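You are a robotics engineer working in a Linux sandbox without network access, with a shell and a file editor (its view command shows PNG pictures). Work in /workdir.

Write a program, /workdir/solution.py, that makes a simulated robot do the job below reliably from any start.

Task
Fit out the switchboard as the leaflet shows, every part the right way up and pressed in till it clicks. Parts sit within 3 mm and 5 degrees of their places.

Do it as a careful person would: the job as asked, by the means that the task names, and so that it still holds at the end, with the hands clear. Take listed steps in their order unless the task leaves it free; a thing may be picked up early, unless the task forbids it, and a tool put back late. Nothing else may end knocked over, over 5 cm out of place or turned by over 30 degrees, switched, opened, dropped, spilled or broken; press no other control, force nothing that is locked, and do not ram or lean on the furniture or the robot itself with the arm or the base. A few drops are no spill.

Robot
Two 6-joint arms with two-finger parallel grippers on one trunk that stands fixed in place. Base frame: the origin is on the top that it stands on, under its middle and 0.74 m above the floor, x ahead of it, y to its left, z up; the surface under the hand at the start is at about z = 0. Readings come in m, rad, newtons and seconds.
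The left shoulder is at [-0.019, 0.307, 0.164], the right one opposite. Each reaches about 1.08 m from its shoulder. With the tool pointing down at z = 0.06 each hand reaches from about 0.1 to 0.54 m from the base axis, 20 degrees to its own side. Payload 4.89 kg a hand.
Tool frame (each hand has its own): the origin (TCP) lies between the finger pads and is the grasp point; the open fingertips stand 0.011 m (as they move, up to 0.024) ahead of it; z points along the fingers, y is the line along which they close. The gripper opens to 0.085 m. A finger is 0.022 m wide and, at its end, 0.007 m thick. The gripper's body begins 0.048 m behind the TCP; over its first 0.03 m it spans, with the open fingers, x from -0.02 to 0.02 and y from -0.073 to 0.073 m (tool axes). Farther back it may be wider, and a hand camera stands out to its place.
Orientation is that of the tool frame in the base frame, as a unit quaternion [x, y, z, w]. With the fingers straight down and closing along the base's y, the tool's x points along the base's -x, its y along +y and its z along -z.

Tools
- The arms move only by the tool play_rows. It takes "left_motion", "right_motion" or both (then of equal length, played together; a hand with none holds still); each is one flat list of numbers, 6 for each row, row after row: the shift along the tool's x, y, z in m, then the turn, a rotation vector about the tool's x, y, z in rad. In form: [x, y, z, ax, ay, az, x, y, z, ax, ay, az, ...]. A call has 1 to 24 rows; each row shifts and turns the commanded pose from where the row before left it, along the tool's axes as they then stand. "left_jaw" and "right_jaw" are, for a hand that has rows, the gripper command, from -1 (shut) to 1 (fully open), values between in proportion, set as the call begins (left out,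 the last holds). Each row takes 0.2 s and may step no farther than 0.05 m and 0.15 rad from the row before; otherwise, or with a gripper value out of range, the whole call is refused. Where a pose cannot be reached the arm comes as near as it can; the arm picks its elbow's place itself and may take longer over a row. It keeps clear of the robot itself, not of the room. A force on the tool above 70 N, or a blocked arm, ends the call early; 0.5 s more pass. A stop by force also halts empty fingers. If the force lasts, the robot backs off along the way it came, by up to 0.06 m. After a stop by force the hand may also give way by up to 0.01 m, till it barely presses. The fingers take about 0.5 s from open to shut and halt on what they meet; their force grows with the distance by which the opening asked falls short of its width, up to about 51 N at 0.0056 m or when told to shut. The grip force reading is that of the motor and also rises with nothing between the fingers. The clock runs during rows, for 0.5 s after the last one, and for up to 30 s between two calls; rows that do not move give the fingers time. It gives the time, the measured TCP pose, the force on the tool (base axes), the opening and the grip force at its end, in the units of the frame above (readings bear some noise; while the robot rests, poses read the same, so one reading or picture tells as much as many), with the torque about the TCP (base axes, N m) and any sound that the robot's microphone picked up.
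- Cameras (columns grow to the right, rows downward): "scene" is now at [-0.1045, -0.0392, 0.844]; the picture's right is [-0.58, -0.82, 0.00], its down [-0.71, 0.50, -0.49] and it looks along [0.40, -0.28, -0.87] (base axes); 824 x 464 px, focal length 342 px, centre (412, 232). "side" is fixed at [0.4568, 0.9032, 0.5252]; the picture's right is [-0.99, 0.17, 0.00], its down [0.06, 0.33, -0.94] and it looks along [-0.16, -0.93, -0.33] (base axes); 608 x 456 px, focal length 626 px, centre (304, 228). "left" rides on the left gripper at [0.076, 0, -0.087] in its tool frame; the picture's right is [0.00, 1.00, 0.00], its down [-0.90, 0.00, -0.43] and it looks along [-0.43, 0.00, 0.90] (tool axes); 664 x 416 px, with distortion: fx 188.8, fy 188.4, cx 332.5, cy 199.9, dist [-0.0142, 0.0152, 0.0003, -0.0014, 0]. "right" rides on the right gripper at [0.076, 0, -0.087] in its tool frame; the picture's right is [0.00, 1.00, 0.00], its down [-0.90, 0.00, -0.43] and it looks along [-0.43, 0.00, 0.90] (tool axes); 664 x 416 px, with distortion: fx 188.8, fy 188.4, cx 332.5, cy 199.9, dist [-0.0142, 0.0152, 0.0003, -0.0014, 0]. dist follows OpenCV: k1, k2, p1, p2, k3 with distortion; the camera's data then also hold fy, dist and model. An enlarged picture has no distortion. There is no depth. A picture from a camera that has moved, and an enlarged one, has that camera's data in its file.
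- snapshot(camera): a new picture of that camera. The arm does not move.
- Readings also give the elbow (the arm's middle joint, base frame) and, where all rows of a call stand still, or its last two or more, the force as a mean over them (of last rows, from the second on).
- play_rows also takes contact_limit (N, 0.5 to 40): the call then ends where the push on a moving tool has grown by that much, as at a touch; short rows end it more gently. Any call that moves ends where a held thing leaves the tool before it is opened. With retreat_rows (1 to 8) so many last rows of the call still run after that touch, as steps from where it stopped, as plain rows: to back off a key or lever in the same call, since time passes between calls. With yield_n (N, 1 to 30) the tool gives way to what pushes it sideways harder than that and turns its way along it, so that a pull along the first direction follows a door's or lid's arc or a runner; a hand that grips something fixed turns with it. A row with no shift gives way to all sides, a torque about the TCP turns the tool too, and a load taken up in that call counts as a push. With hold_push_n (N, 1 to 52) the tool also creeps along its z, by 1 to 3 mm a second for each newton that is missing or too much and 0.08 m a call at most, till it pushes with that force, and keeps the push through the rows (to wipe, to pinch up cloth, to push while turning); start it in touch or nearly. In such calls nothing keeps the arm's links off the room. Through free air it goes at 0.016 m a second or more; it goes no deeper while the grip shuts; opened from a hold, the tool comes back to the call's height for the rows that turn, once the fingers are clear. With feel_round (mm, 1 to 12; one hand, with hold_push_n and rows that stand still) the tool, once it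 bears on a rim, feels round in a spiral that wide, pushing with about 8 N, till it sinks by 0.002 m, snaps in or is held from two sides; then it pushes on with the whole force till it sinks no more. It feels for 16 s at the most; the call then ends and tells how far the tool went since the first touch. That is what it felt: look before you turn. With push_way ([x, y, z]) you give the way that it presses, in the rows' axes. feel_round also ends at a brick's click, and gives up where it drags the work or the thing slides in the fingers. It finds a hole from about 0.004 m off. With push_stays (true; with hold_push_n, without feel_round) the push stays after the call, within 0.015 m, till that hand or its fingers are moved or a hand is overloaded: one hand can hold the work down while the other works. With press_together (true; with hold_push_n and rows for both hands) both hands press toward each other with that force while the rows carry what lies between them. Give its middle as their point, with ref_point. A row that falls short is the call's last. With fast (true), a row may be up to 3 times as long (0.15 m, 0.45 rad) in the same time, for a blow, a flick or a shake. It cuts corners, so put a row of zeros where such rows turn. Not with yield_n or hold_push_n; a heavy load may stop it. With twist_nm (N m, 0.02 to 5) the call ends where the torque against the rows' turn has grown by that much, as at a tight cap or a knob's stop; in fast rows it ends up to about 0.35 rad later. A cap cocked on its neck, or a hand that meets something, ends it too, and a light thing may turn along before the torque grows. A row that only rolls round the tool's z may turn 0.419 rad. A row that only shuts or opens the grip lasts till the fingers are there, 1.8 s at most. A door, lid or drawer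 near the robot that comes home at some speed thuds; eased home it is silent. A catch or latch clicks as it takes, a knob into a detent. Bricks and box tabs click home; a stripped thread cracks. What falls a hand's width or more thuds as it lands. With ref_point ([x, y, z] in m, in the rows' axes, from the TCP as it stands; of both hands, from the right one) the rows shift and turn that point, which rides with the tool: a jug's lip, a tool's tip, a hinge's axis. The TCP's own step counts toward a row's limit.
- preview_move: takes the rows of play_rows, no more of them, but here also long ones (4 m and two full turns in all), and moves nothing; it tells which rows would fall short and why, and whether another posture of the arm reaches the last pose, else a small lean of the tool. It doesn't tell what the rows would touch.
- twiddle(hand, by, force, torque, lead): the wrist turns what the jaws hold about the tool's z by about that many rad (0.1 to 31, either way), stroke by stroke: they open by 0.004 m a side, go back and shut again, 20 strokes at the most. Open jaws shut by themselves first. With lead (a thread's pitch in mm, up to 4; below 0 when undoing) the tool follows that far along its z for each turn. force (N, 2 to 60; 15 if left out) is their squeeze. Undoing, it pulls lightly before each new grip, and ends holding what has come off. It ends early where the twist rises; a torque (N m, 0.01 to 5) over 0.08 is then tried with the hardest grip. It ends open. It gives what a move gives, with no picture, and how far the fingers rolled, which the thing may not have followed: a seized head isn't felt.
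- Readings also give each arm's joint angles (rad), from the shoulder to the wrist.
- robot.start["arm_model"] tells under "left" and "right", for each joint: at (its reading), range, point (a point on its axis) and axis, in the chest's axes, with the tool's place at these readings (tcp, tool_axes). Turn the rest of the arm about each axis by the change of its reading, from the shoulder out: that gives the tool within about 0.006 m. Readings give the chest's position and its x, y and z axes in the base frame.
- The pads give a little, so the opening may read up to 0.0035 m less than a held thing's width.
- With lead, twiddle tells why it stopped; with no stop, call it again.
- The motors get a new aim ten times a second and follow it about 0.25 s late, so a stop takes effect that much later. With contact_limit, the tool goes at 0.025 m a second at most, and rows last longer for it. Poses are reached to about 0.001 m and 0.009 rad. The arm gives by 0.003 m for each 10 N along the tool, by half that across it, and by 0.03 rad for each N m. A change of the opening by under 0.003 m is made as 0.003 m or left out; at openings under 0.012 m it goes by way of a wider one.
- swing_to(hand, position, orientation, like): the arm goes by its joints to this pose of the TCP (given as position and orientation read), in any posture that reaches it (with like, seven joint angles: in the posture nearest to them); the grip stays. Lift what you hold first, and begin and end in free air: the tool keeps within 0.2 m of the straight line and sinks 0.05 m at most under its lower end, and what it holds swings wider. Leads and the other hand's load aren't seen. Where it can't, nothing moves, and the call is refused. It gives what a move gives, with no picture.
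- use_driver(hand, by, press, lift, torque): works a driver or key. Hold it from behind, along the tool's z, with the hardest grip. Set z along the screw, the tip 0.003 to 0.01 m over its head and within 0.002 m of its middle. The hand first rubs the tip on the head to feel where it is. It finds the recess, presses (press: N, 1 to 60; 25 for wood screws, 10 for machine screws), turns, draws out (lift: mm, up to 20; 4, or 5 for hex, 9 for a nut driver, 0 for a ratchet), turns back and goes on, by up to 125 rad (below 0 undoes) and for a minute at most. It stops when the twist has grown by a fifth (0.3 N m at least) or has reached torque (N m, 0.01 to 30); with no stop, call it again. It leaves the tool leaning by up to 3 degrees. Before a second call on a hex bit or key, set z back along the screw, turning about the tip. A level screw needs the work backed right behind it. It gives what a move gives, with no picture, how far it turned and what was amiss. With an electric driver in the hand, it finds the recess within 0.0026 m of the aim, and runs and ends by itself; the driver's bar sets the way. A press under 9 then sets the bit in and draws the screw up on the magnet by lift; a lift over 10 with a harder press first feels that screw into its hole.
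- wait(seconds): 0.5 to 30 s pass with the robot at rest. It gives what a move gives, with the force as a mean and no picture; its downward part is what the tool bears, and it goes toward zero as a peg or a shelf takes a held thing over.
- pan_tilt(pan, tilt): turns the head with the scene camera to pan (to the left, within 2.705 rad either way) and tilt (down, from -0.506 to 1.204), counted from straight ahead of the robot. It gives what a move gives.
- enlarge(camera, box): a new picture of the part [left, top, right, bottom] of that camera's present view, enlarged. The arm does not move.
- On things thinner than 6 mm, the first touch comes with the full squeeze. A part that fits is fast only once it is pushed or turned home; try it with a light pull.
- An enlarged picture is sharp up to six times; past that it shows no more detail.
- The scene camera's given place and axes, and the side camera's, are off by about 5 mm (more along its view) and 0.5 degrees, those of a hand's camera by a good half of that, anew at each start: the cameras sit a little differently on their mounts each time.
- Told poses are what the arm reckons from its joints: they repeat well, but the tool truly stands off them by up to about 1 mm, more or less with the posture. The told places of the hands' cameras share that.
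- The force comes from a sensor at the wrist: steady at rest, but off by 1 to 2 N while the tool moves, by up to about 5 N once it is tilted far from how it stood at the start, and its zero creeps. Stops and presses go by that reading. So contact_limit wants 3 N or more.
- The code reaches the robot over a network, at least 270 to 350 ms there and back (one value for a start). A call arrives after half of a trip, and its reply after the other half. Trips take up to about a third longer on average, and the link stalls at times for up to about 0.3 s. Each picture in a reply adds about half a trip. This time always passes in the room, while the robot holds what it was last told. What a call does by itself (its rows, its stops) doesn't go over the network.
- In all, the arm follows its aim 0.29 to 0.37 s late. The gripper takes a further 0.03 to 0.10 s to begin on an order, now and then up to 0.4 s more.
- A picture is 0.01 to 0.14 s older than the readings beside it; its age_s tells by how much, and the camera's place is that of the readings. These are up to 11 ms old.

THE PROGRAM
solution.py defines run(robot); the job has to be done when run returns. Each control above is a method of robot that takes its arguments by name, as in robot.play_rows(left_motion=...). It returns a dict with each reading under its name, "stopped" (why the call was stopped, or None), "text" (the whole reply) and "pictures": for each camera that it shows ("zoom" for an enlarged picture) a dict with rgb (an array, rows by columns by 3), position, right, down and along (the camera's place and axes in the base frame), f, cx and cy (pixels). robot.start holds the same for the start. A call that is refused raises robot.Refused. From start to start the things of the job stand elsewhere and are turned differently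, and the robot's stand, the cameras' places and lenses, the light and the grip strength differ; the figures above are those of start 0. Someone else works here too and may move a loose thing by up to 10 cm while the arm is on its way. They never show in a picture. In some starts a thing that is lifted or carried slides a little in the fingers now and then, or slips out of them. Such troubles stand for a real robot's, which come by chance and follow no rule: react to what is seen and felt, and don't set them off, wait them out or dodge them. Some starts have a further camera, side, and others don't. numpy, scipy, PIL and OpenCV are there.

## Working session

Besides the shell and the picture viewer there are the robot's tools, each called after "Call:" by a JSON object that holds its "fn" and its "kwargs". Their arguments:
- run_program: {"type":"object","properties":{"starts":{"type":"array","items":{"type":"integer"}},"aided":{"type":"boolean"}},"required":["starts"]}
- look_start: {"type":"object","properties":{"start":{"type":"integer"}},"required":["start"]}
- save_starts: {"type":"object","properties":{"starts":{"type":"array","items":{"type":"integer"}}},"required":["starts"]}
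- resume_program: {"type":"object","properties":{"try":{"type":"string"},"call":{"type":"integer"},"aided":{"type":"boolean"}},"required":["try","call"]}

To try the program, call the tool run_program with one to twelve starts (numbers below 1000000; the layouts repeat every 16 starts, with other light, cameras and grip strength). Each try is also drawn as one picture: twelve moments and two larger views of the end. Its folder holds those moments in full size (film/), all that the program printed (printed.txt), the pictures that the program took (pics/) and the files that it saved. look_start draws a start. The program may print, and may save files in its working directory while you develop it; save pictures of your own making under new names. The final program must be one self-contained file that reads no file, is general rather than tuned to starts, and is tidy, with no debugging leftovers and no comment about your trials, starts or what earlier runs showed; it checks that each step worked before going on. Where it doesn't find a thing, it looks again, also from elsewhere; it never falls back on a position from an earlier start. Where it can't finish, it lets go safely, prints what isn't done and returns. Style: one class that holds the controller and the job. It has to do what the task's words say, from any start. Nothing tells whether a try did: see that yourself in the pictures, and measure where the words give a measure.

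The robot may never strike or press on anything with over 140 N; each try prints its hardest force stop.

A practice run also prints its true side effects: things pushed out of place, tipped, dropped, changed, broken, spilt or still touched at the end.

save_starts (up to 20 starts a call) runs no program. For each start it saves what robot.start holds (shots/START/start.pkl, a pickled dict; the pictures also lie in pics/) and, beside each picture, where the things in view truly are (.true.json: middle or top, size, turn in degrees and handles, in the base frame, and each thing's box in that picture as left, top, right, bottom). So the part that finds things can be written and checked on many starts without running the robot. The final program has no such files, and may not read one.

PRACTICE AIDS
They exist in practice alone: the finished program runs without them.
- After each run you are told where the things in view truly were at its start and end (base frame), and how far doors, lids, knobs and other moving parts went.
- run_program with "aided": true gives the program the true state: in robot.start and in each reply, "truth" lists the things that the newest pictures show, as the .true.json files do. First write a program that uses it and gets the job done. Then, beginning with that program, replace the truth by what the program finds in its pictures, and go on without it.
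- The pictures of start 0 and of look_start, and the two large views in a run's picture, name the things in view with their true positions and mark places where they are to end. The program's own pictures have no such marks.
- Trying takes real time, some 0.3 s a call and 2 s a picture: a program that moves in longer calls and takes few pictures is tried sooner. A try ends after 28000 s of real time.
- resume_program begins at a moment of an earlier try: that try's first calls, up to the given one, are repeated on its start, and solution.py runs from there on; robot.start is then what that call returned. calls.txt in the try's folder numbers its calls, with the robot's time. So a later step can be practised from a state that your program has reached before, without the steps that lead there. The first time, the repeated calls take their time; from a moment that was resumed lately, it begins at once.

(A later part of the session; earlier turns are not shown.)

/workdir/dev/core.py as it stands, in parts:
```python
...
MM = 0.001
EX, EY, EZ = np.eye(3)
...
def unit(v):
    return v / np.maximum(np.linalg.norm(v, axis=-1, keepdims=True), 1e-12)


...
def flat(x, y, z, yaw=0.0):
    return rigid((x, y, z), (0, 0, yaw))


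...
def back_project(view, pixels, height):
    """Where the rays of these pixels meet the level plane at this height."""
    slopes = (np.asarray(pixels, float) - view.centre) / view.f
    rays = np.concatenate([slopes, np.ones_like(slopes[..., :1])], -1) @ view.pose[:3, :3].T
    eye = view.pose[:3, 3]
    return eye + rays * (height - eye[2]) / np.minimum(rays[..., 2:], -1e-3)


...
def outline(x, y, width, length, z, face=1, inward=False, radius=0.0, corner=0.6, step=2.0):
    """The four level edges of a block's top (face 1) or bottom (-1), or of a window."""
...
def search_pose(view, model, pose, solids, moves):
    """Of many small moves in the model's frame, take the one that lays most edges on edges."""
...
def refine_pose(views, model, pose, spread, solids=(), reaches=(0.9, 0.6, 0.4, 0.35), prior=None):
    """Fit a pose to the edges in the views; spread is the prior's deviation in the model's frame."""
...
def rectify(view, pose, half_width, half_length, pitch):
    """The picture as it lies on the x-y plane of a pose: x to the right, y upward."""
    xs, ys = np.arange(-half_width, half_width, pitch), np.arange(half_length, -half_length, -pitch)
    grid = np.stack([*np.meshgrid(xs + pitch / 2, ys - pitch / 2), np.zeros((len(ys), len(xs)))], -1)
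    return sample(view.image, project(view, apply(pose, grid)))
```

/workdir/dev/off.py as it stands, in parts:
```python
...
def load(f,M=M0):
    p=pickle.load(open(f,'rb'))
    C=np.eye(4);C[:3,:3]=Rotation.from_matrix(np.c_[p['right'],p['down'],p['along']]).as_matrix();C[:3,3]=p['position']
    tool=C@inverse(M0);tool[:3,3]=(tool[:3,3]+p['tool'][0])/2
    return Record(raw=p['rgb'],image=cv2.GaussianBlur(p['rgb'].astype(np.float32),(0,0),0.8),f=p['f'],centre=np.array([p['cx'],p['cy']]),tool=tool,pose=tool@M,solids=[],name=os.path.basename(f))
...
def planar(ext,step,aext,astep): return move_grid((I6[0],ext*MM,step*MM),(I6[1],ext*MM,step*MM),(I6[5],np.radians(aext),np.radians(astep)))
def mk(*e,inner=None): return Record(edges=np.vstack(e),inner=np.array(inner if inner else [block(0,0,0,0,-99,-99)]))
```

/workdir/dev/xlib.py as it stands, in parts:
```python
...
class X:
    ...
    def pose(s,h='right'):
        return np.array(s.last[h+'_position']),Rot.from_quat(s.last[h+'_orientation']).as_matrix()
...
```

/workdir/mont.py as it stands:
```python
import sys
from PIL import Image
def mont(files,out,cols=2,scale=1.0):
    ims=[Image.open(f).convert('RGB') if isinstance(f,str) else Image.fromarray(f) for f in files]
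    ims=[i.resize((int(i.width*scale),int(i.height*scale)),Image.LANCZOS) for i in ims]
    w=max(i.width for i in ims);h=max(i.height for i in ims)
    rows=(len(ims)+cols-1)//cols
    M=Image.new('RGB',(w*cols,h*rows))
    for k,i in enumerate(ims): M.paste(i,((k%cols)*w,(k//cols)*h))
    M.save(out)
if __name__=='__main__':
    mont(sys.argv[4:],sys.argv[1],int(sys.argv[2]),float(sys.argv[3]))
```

```bash
cd /workdir; cat >> dev/off.py <<'E'
def gridded(v,pose,hw,hl,ppm,tick=5,off=(0,0),gain=0.6):
    raw=Record(**vars(v));raw.image=v.raw.astype(np.float32)
    im=rectify(raw,pose@flat(off[0]*MM,off[1]*MM,0),hw*MM,hl*MM,MM/ppm)
    im=np.ascontiguousarray((np.clip(im/max(np.percentile(im,99.5),60),0,1)**gain*255).astype(np.uint8))
    o=im.copy()
    for x in range(int(np.ceil((off[0]-hw)/tick))*tick,int(off[0]+hw)+1,tick):
        u=int(round((x-off[0]+hw)*ppm-.5));cv2.line(o,(u,0),(u,9999),(0,255,255),1)
    for y in range(int(np.ceil((off[1]-hl)/tick))*tick,int(off[1]+hl)+1,tick):
        u=int(round((hl-y+off[1])*ppm-.5));cv2.line(o,(0,u),(9999,u),(0,255,255),1)
    im=cv2.addWeighted(im,.7,o,.3,0)
    for x in range(int(np.ceil((off[0]-hw)/tick))*tick,int(off[0]+hw)+1,tick):
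        if x%(2*tick)==0:cv2.putText(im,str(x),(int((x-off[0]+hw)*ppm)+1,10),0,.35,(255,0,255))
    for y in range(int(np.ceil((off[1]-hl)/tick))*tick,int(off[1]+hl)+1,tick):
        if y%(2*tick)==0:cv2.putText(im,str(y),(0,int((hl-y+off[1])*ppm)-1),0,.35,(255,0,255))
    return im
def locate(v,m,x,y,a,ext=2.5,z=0,aext=1.5):
    T=search_pose(v,m,flat(x,y,z,np.radians(a)),(),planar(ext,0.2,aext,0.25))
    return refine_pose([v],m,T,[3e-3,3e-3,2e-4,.001,.001,.02]).pose
E
cat > dev/m2.py <<'E'
from off import *
R='runs/005_start2/';M=np.load('tmp/M2.npy')
sq=mk(outline(0,0,44,45,30,radius=0.3));na=mk(outline(0,0,22,45,30,radius=0.3))
ims=[]
for n,m,a,z in [('sockw_00',sq,(0.172,-0.898,-66),30),('fan_00',sq,(0.165,0.07,-115),30),('rocker_00',na,(0.208,-0.055,-58),32),('power_00',na,(0.214,-0.686,-85),32),('pilot_00',na,(0.089,-0.541,-80),30),('pilot_00',na,(0.089,-0.541,-80),32.5),('bell_00',na,(0.142,-0.089,-127),30),('usb_00',na,(0.137,-0.23,-66),30)]:
    v=load(R+n+'.pkl',M);T=locate(v,m,*a)
    ims.append(gridded(v,T@flat(0,0,z*MM),24,24,10))
mont(ims,'tmp/a.png',4)
ims=[]
def side(T,axis,d):
    # plane through part at axis=+-d, picture up = z
    n=np.array(axis,float);P=np.eye(4);P[:3,:3]=np.c_[np.cross(EZ,n),EZ,n];P[:3,3]=n*d*MM;return T@P
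for n,m,a,ax,ds in [('rocker_01',na,(0.208,-0.055,-58),(-1,0,0),(11,10,8.5)),('power_01',na,(0.214,-0.686,-85),(-1,0,0),(11,)),('fan_01',sq,(0.165,0.07,-115),(-1,0,0),(22,21,0)),('rocker_11',na,(0.208,-0.055,-58),(0,-1,0),(22.5,20)),('sockg_01',sq,(0.295,-0.876,-105),(-1,0,0),(22,)),('sockg_11',sq,(0.295,-0.876,-105),(0,-1,0),(22.5,20))]:
    v=load(R+n+'.pkl',M);T=locate(v,m,*a)
    for d in ds: ims.append(gridded(v,side(T,ax,d),24,23,10,off=(0,20),gain=0.5))
mont(ims,'tmp/b.png',4)
E
python3 dev/m2.py
```

```text
(no output)
```

View /workdir/tmp/a.png

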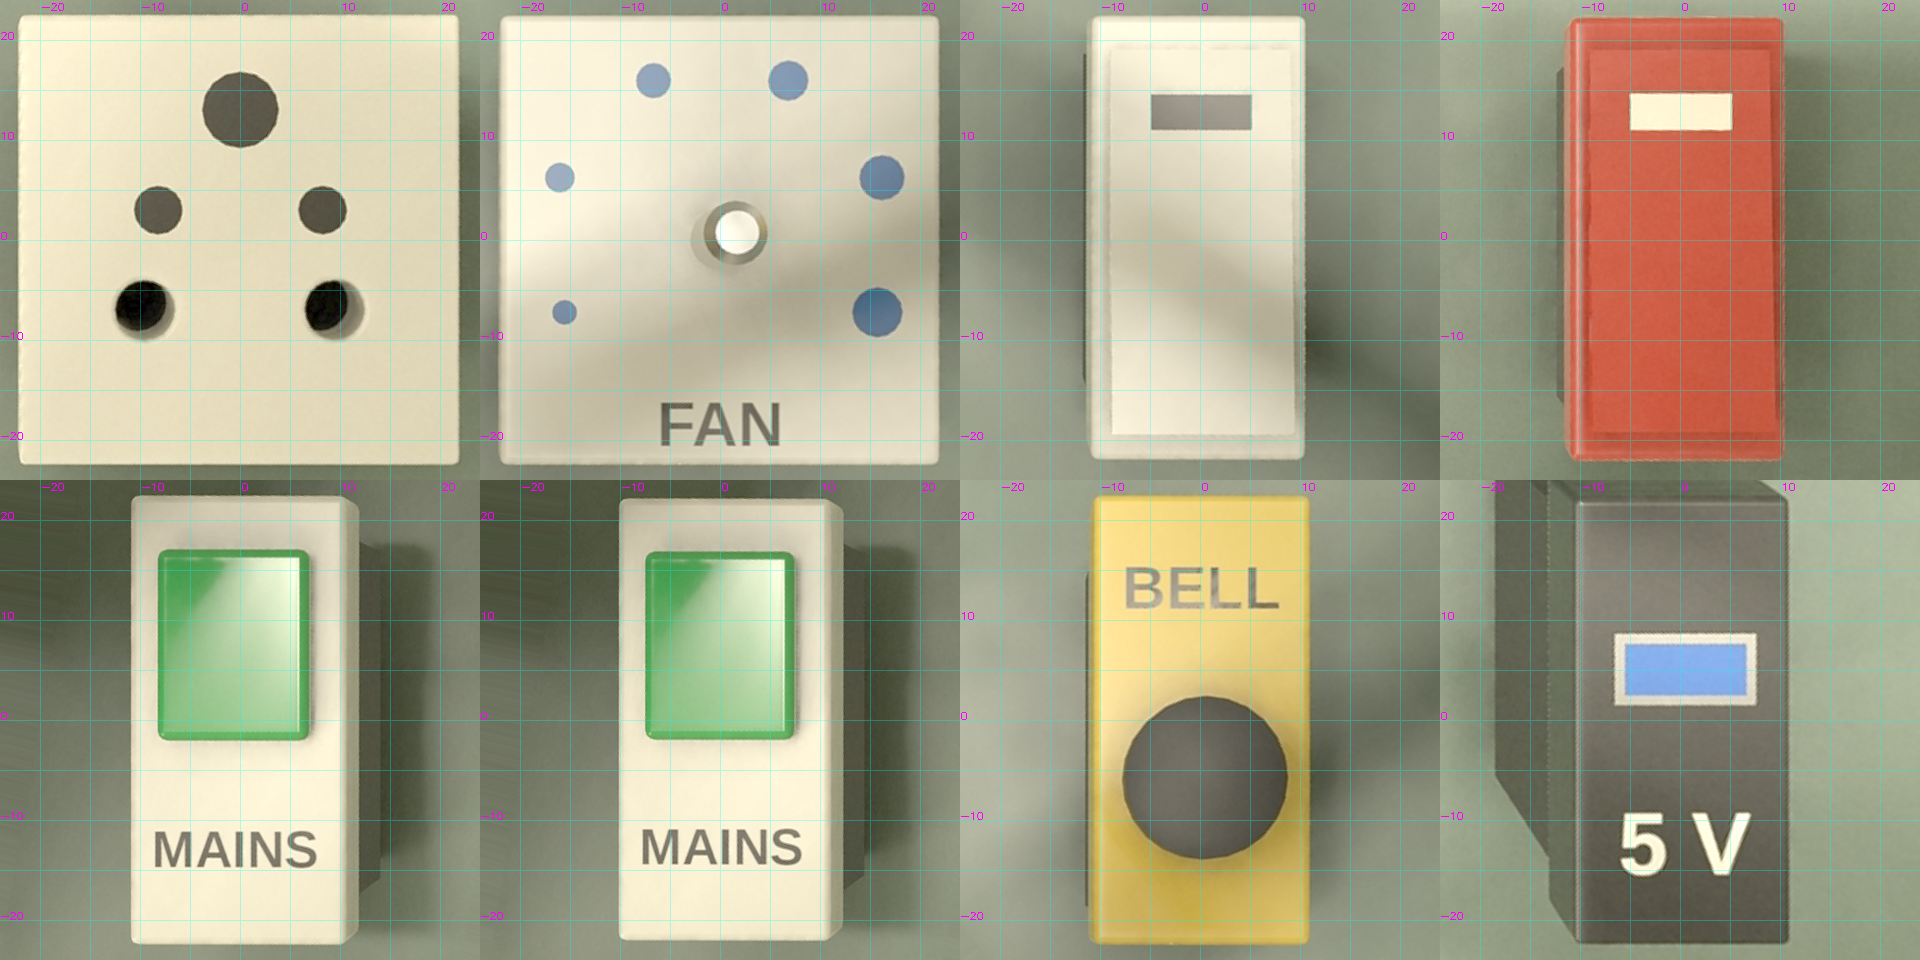

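View /workdir/tmp/b.png

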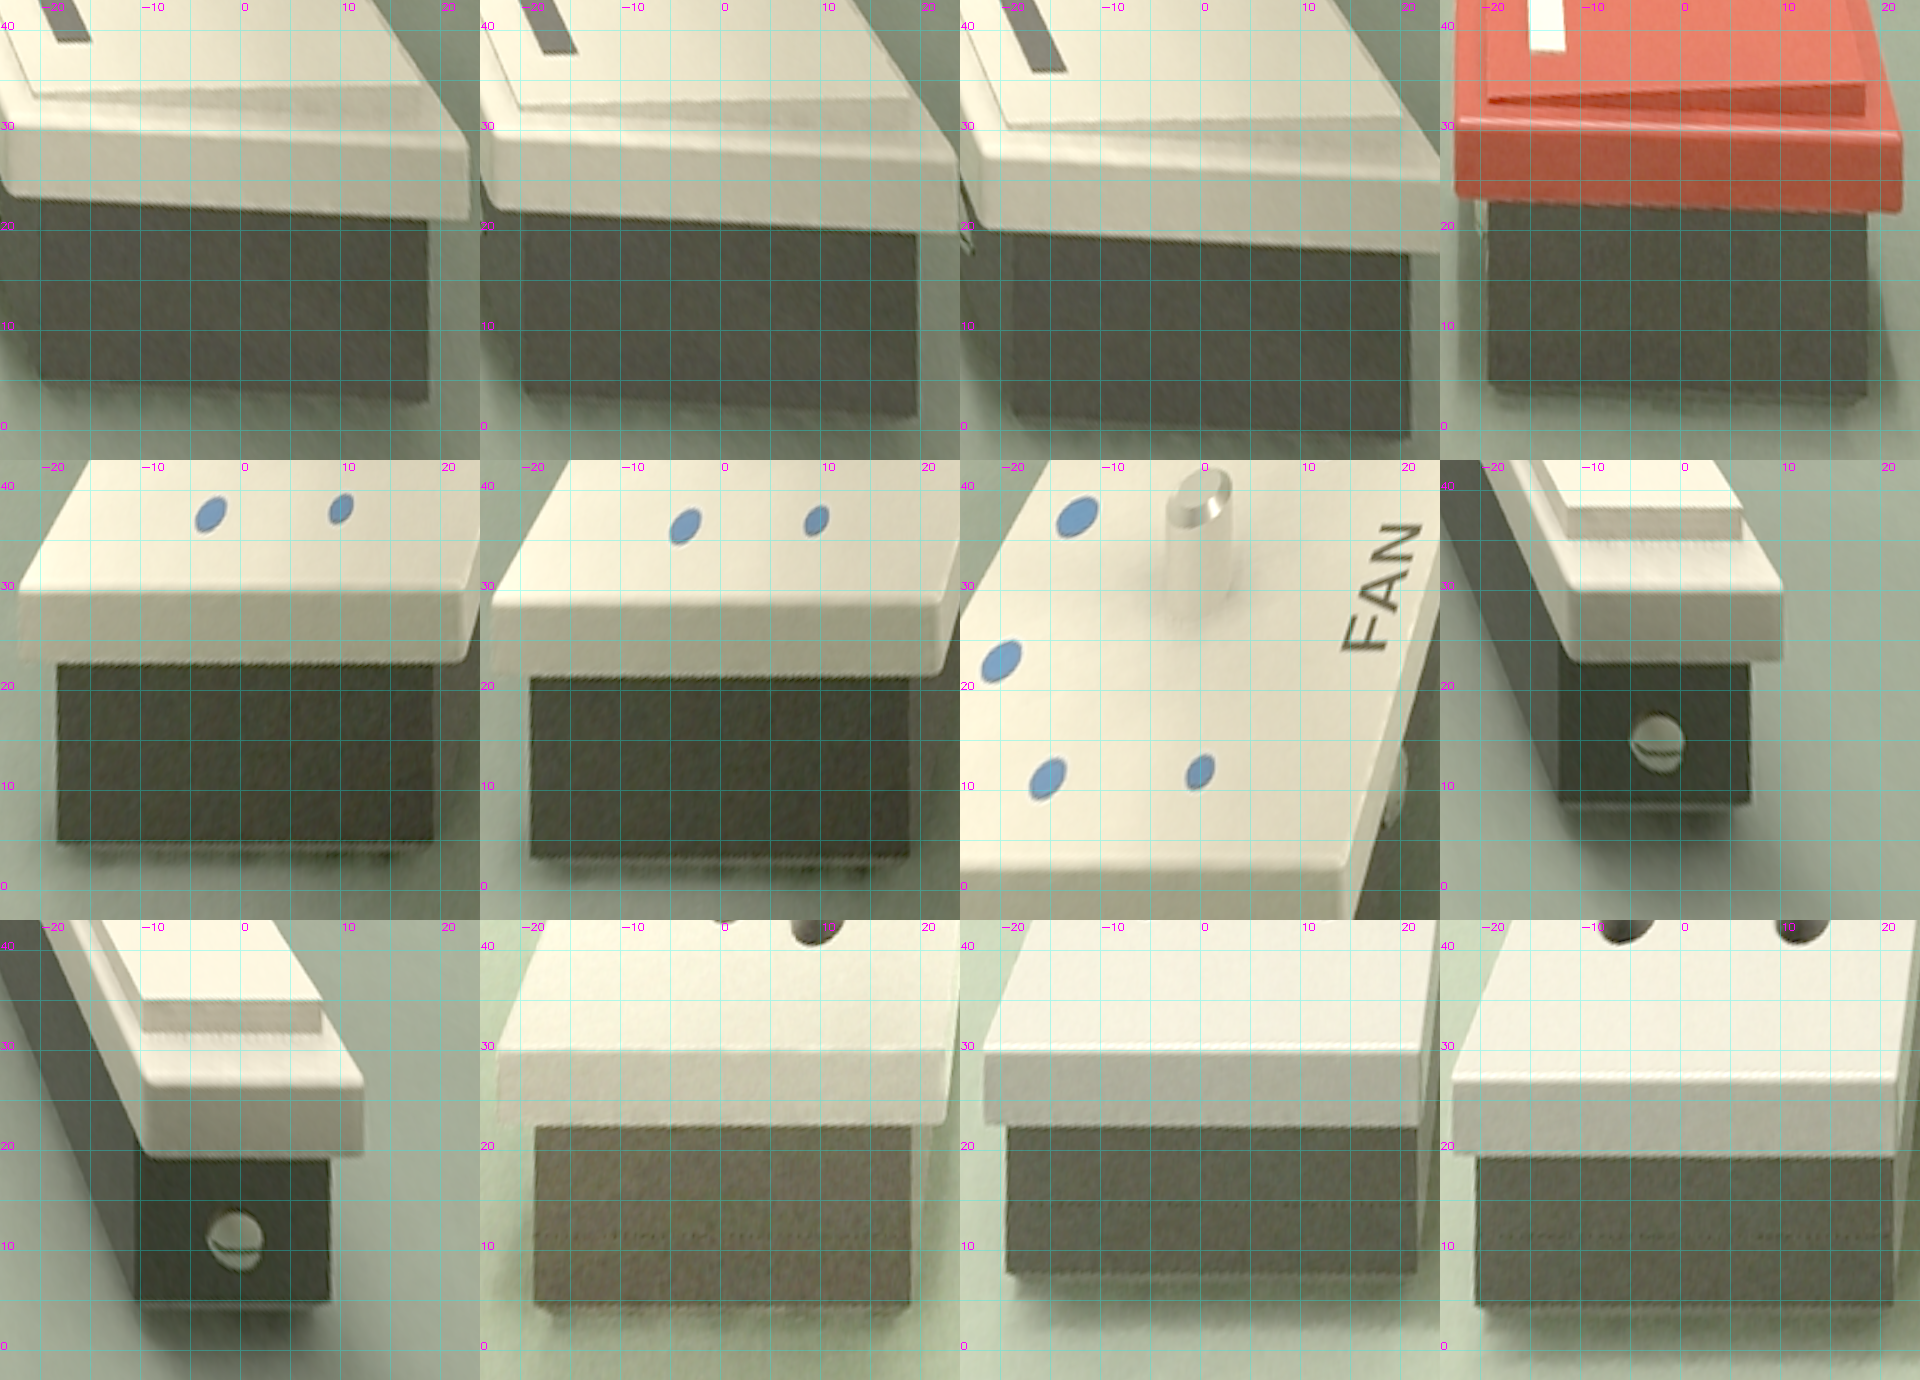

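```bash
cd /workdir; cat >> dev/off.py <<'E'
def side(T,axis,d):
    n=np.array(axis,float);P=np.eye(4);P[:3,:3]=np.c_[np.cross(EZ,n),EZ,n];P[:3,3]=n*d*MM;return T@P
E
cat > dev/m3.py <<'E'
from off import *
R='runs/005_start2/';M=np.load('tmp/M2.npy')
fr=mk(outline(0,0,240,140,14,corner=8,radius=.5,step=4));co=mk(outline(0,0,252,152,12,corner=8,radius=.5,step=4))
v=load(R+'frame_10.pkl',M);T=locate(v,fr,0.3576,-0.117,-82);a=gridded(v,T@flat(0,0,14*MM),130,80,3.7,tick=10)
v=load(R+'cover_10.pkl',M);T2=locate(v,co,0.37,-0.666,-82);b=gridded(v,T2@flat(0,0,12*MM),130,80,3.7,tick=10)
v=load(R+'framec_01.pkl',M);c=gridded(v,side(T,(-1,0,0),120),48,15,10,off=(-35,12),gain=.5)
v=load(R+'coverc_11.pkl',M);d=gridded(v,side(T2,(0,-1,0),76),48,15,10,off=(-85,12),gain=.5)
mont([a,b],'tmp/a.png',2);mont([c,d],'tmp/b.png',2)
from PIL import Image
A=Image.open('tmp/a.png');B=Image.open('tmp/b.png');C=Image.new('RGB',(A.width,A.height+B.height));C.paste(A);C.paste(B,(0,A.height));C.save('tmp/a.png')
mont([R+n+'.png' for n in ('box_00','box_10','box_20','boxc_10','boxc_01','lamp_20','lamp_21','charger_20','lamp_01')],'tmp/b.png',3,0.9)
E
python3 dev/m3.py
```

```text
(no output)
```

View /workdir/tmp/a.png

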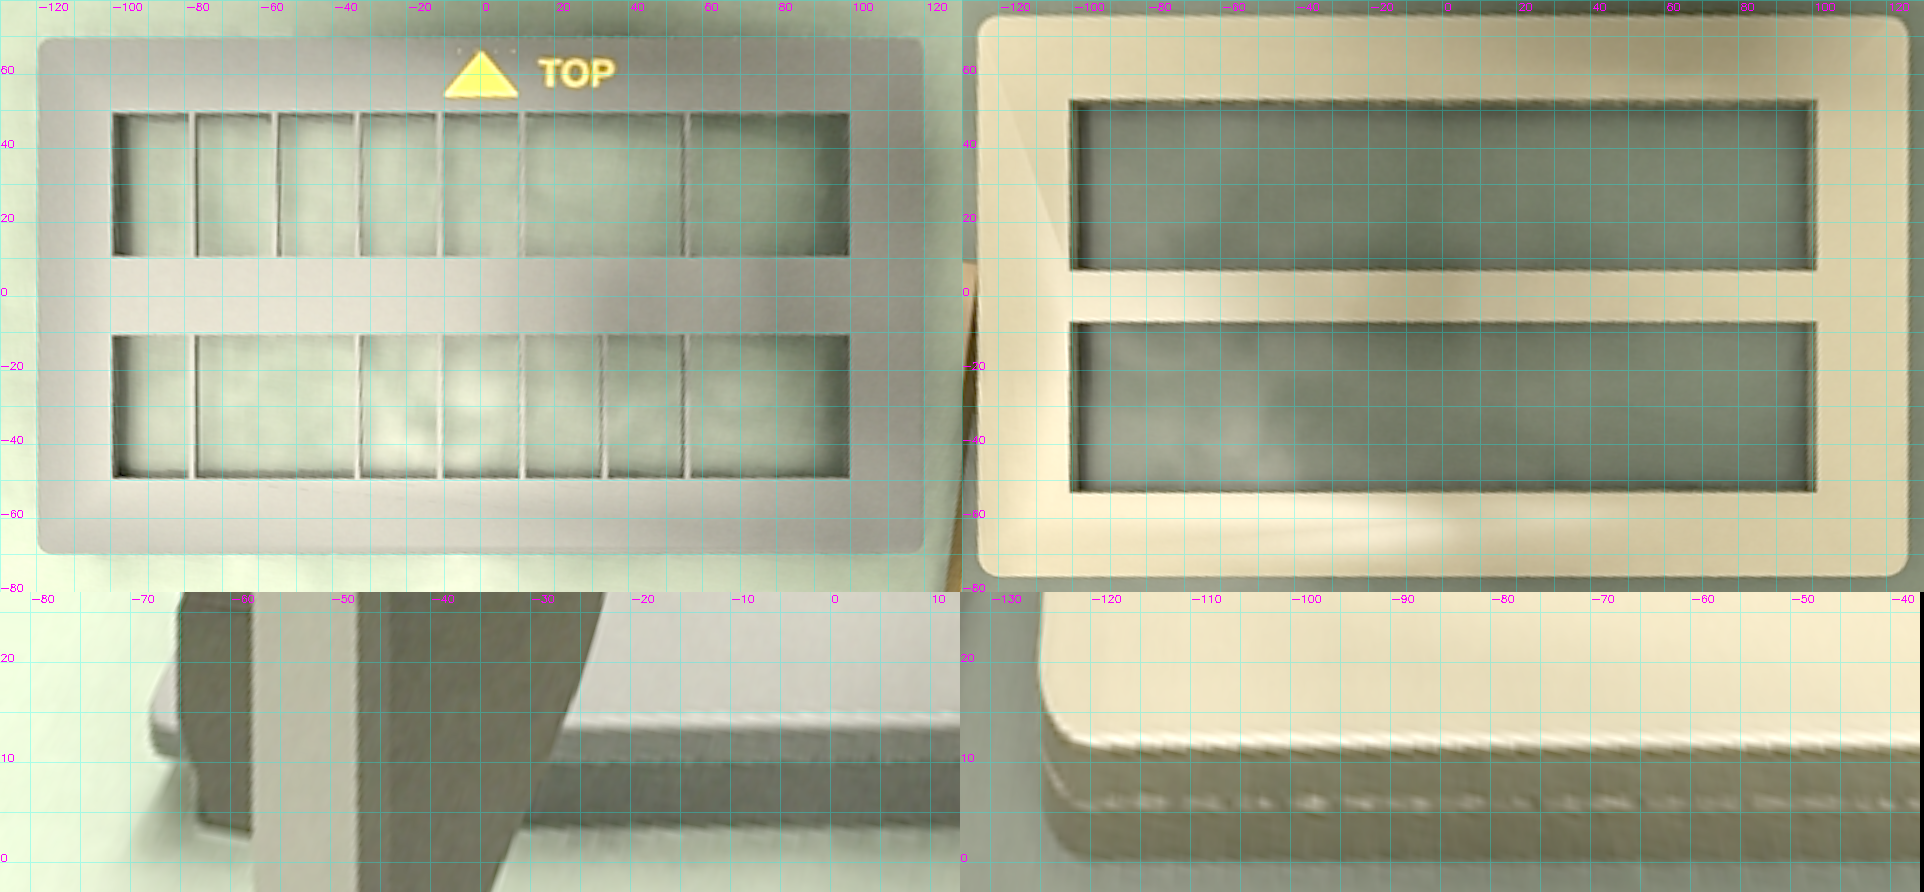

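View /workdir/tmp/b.png

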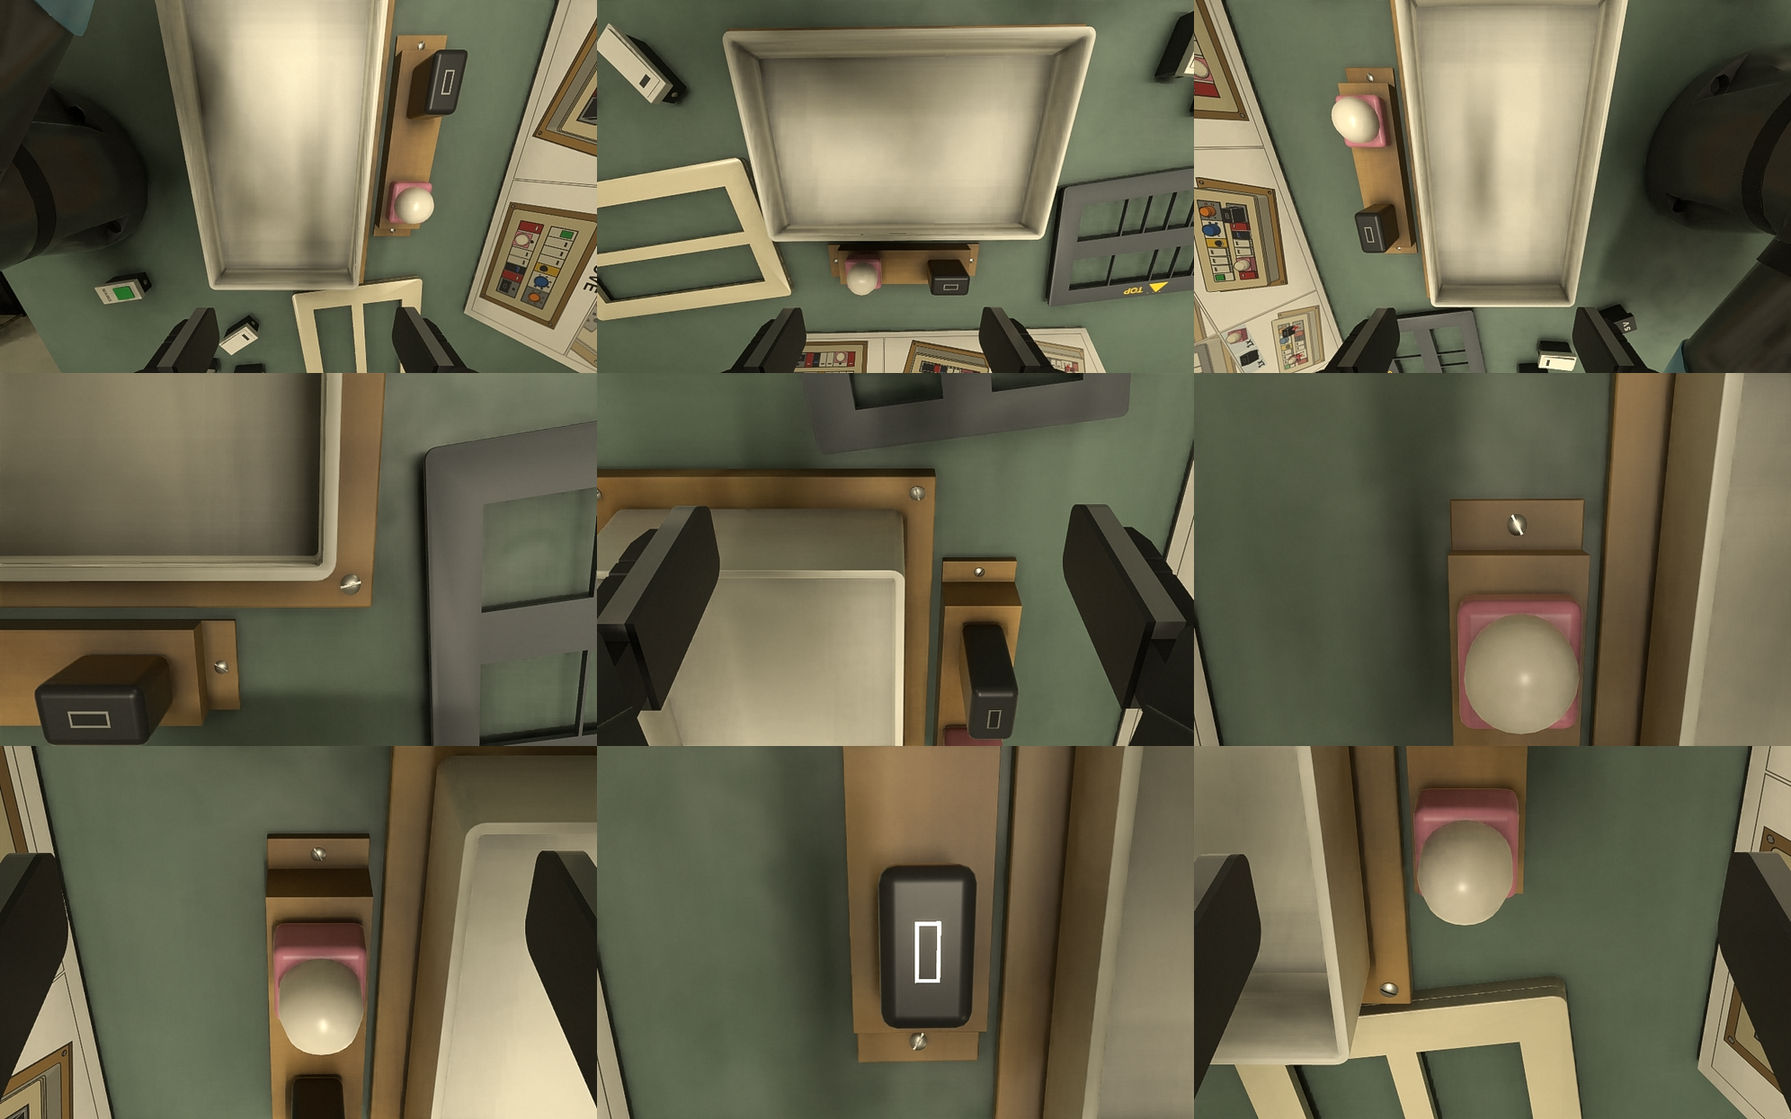

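```bash
cd /workdir; cat >> dev/off.py <<'E'
def tri(obs):
    A=np.zeros((3,3));b=np.zeros(3)
    for v,px in obs:
        d=unit(v.pose[:3,:3]@np.r_[(np.array(px)-v.centre)/v.f,1]);P=np.eye(3)-np.outer(d,d);A+=P;b+=P@v.pose[:3,3]
    return np.linalg.solve(A,b)
E
cat > dev/m4.py <<'E'
from off import *
R='runs/005_start2/';M=np.load('tmp/M2.npy');L=lambda n:load(R+n+'.pkl',M)
v=L('box_10')
for z in (0.05,0.055,0.06):
    c=back_project(v,[(141,37),(554,30),(498,267),(199,267)],z);print(z,(c.mean(0))*1e3,np.linalg.norm(c-np.roll(c,1,0),axis=1)*1e3)
a,b=L('boxc_10'),L('boxc_01')
for n,p,q in [('board',(412,258),(376,114)),('flange',(262,274),(384,207)),('flange2',(266,372),(465,207)),('block',(224,282),(384,257)),('block2',(226,390),(471,257)),('logo',(99,383),(440,383)),('rim',(371,229),(343,219)),('screw',(389,233),(356,133))]: print(n,tri([(a,p),(b,q)])*1e3)
a,b=L('lamp_20'),L('lamp_21')
for n,p,q in [('flange',(286,141),(298,102)),('flange2',(433,141),(410,102)),('block',(283,201),(296,167)),('block2',(440,201),(414,167)),('dome',(365,334),(357,292)),('pink',(362,256),(355,232))]: print(n,tri([(a,p),(b,q)])*1e3)
v=L('knobb_01');print(back_project(v,(480,210),0.014)*1e3,back_project(L('knobo_01'),(273,230),0.014)*1e3)
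E
python3 dev/m4.py
```

```text
0.05 [ 273.01 -397.06   50.  ] [144.14 244.24 147.01 243.86]
0.055 [ 272.92 -397.34   55.  ] [140.84 238.65 143.65 238.28]
0.06 [ 272.82 -397.63   60.  ] [137.54 233.06 140.28 232.7 ]
board [ 359.61 -259.88    7.56]
flange [ 366.02 -315.44    2.45]
flange2 [ 405.6  -316.03    1.96]
block [ 364.4  -325.92   24.44]
block2 [ 405.43 -329.13   21.4 ]
logo [ 385.76 -358.04   63.25]
rim [ 344.12 -278.29   53.14]
screw [ 350.87 -268.78    8.81]
flange [ 406.04 -483.45    3.48]
flange2 [ 366.96 -483.27    3.52]
block [ 406.25 -470.09   22.3 ]
block2 [ 366.84 -469.9    22.35]
dome [ 386.48 -443.4    50.72]
pink [ 387.01 -459.55   41.58]
[370.61  52.2   14.  ] [ 362.71 -843.2    14.  ]
```

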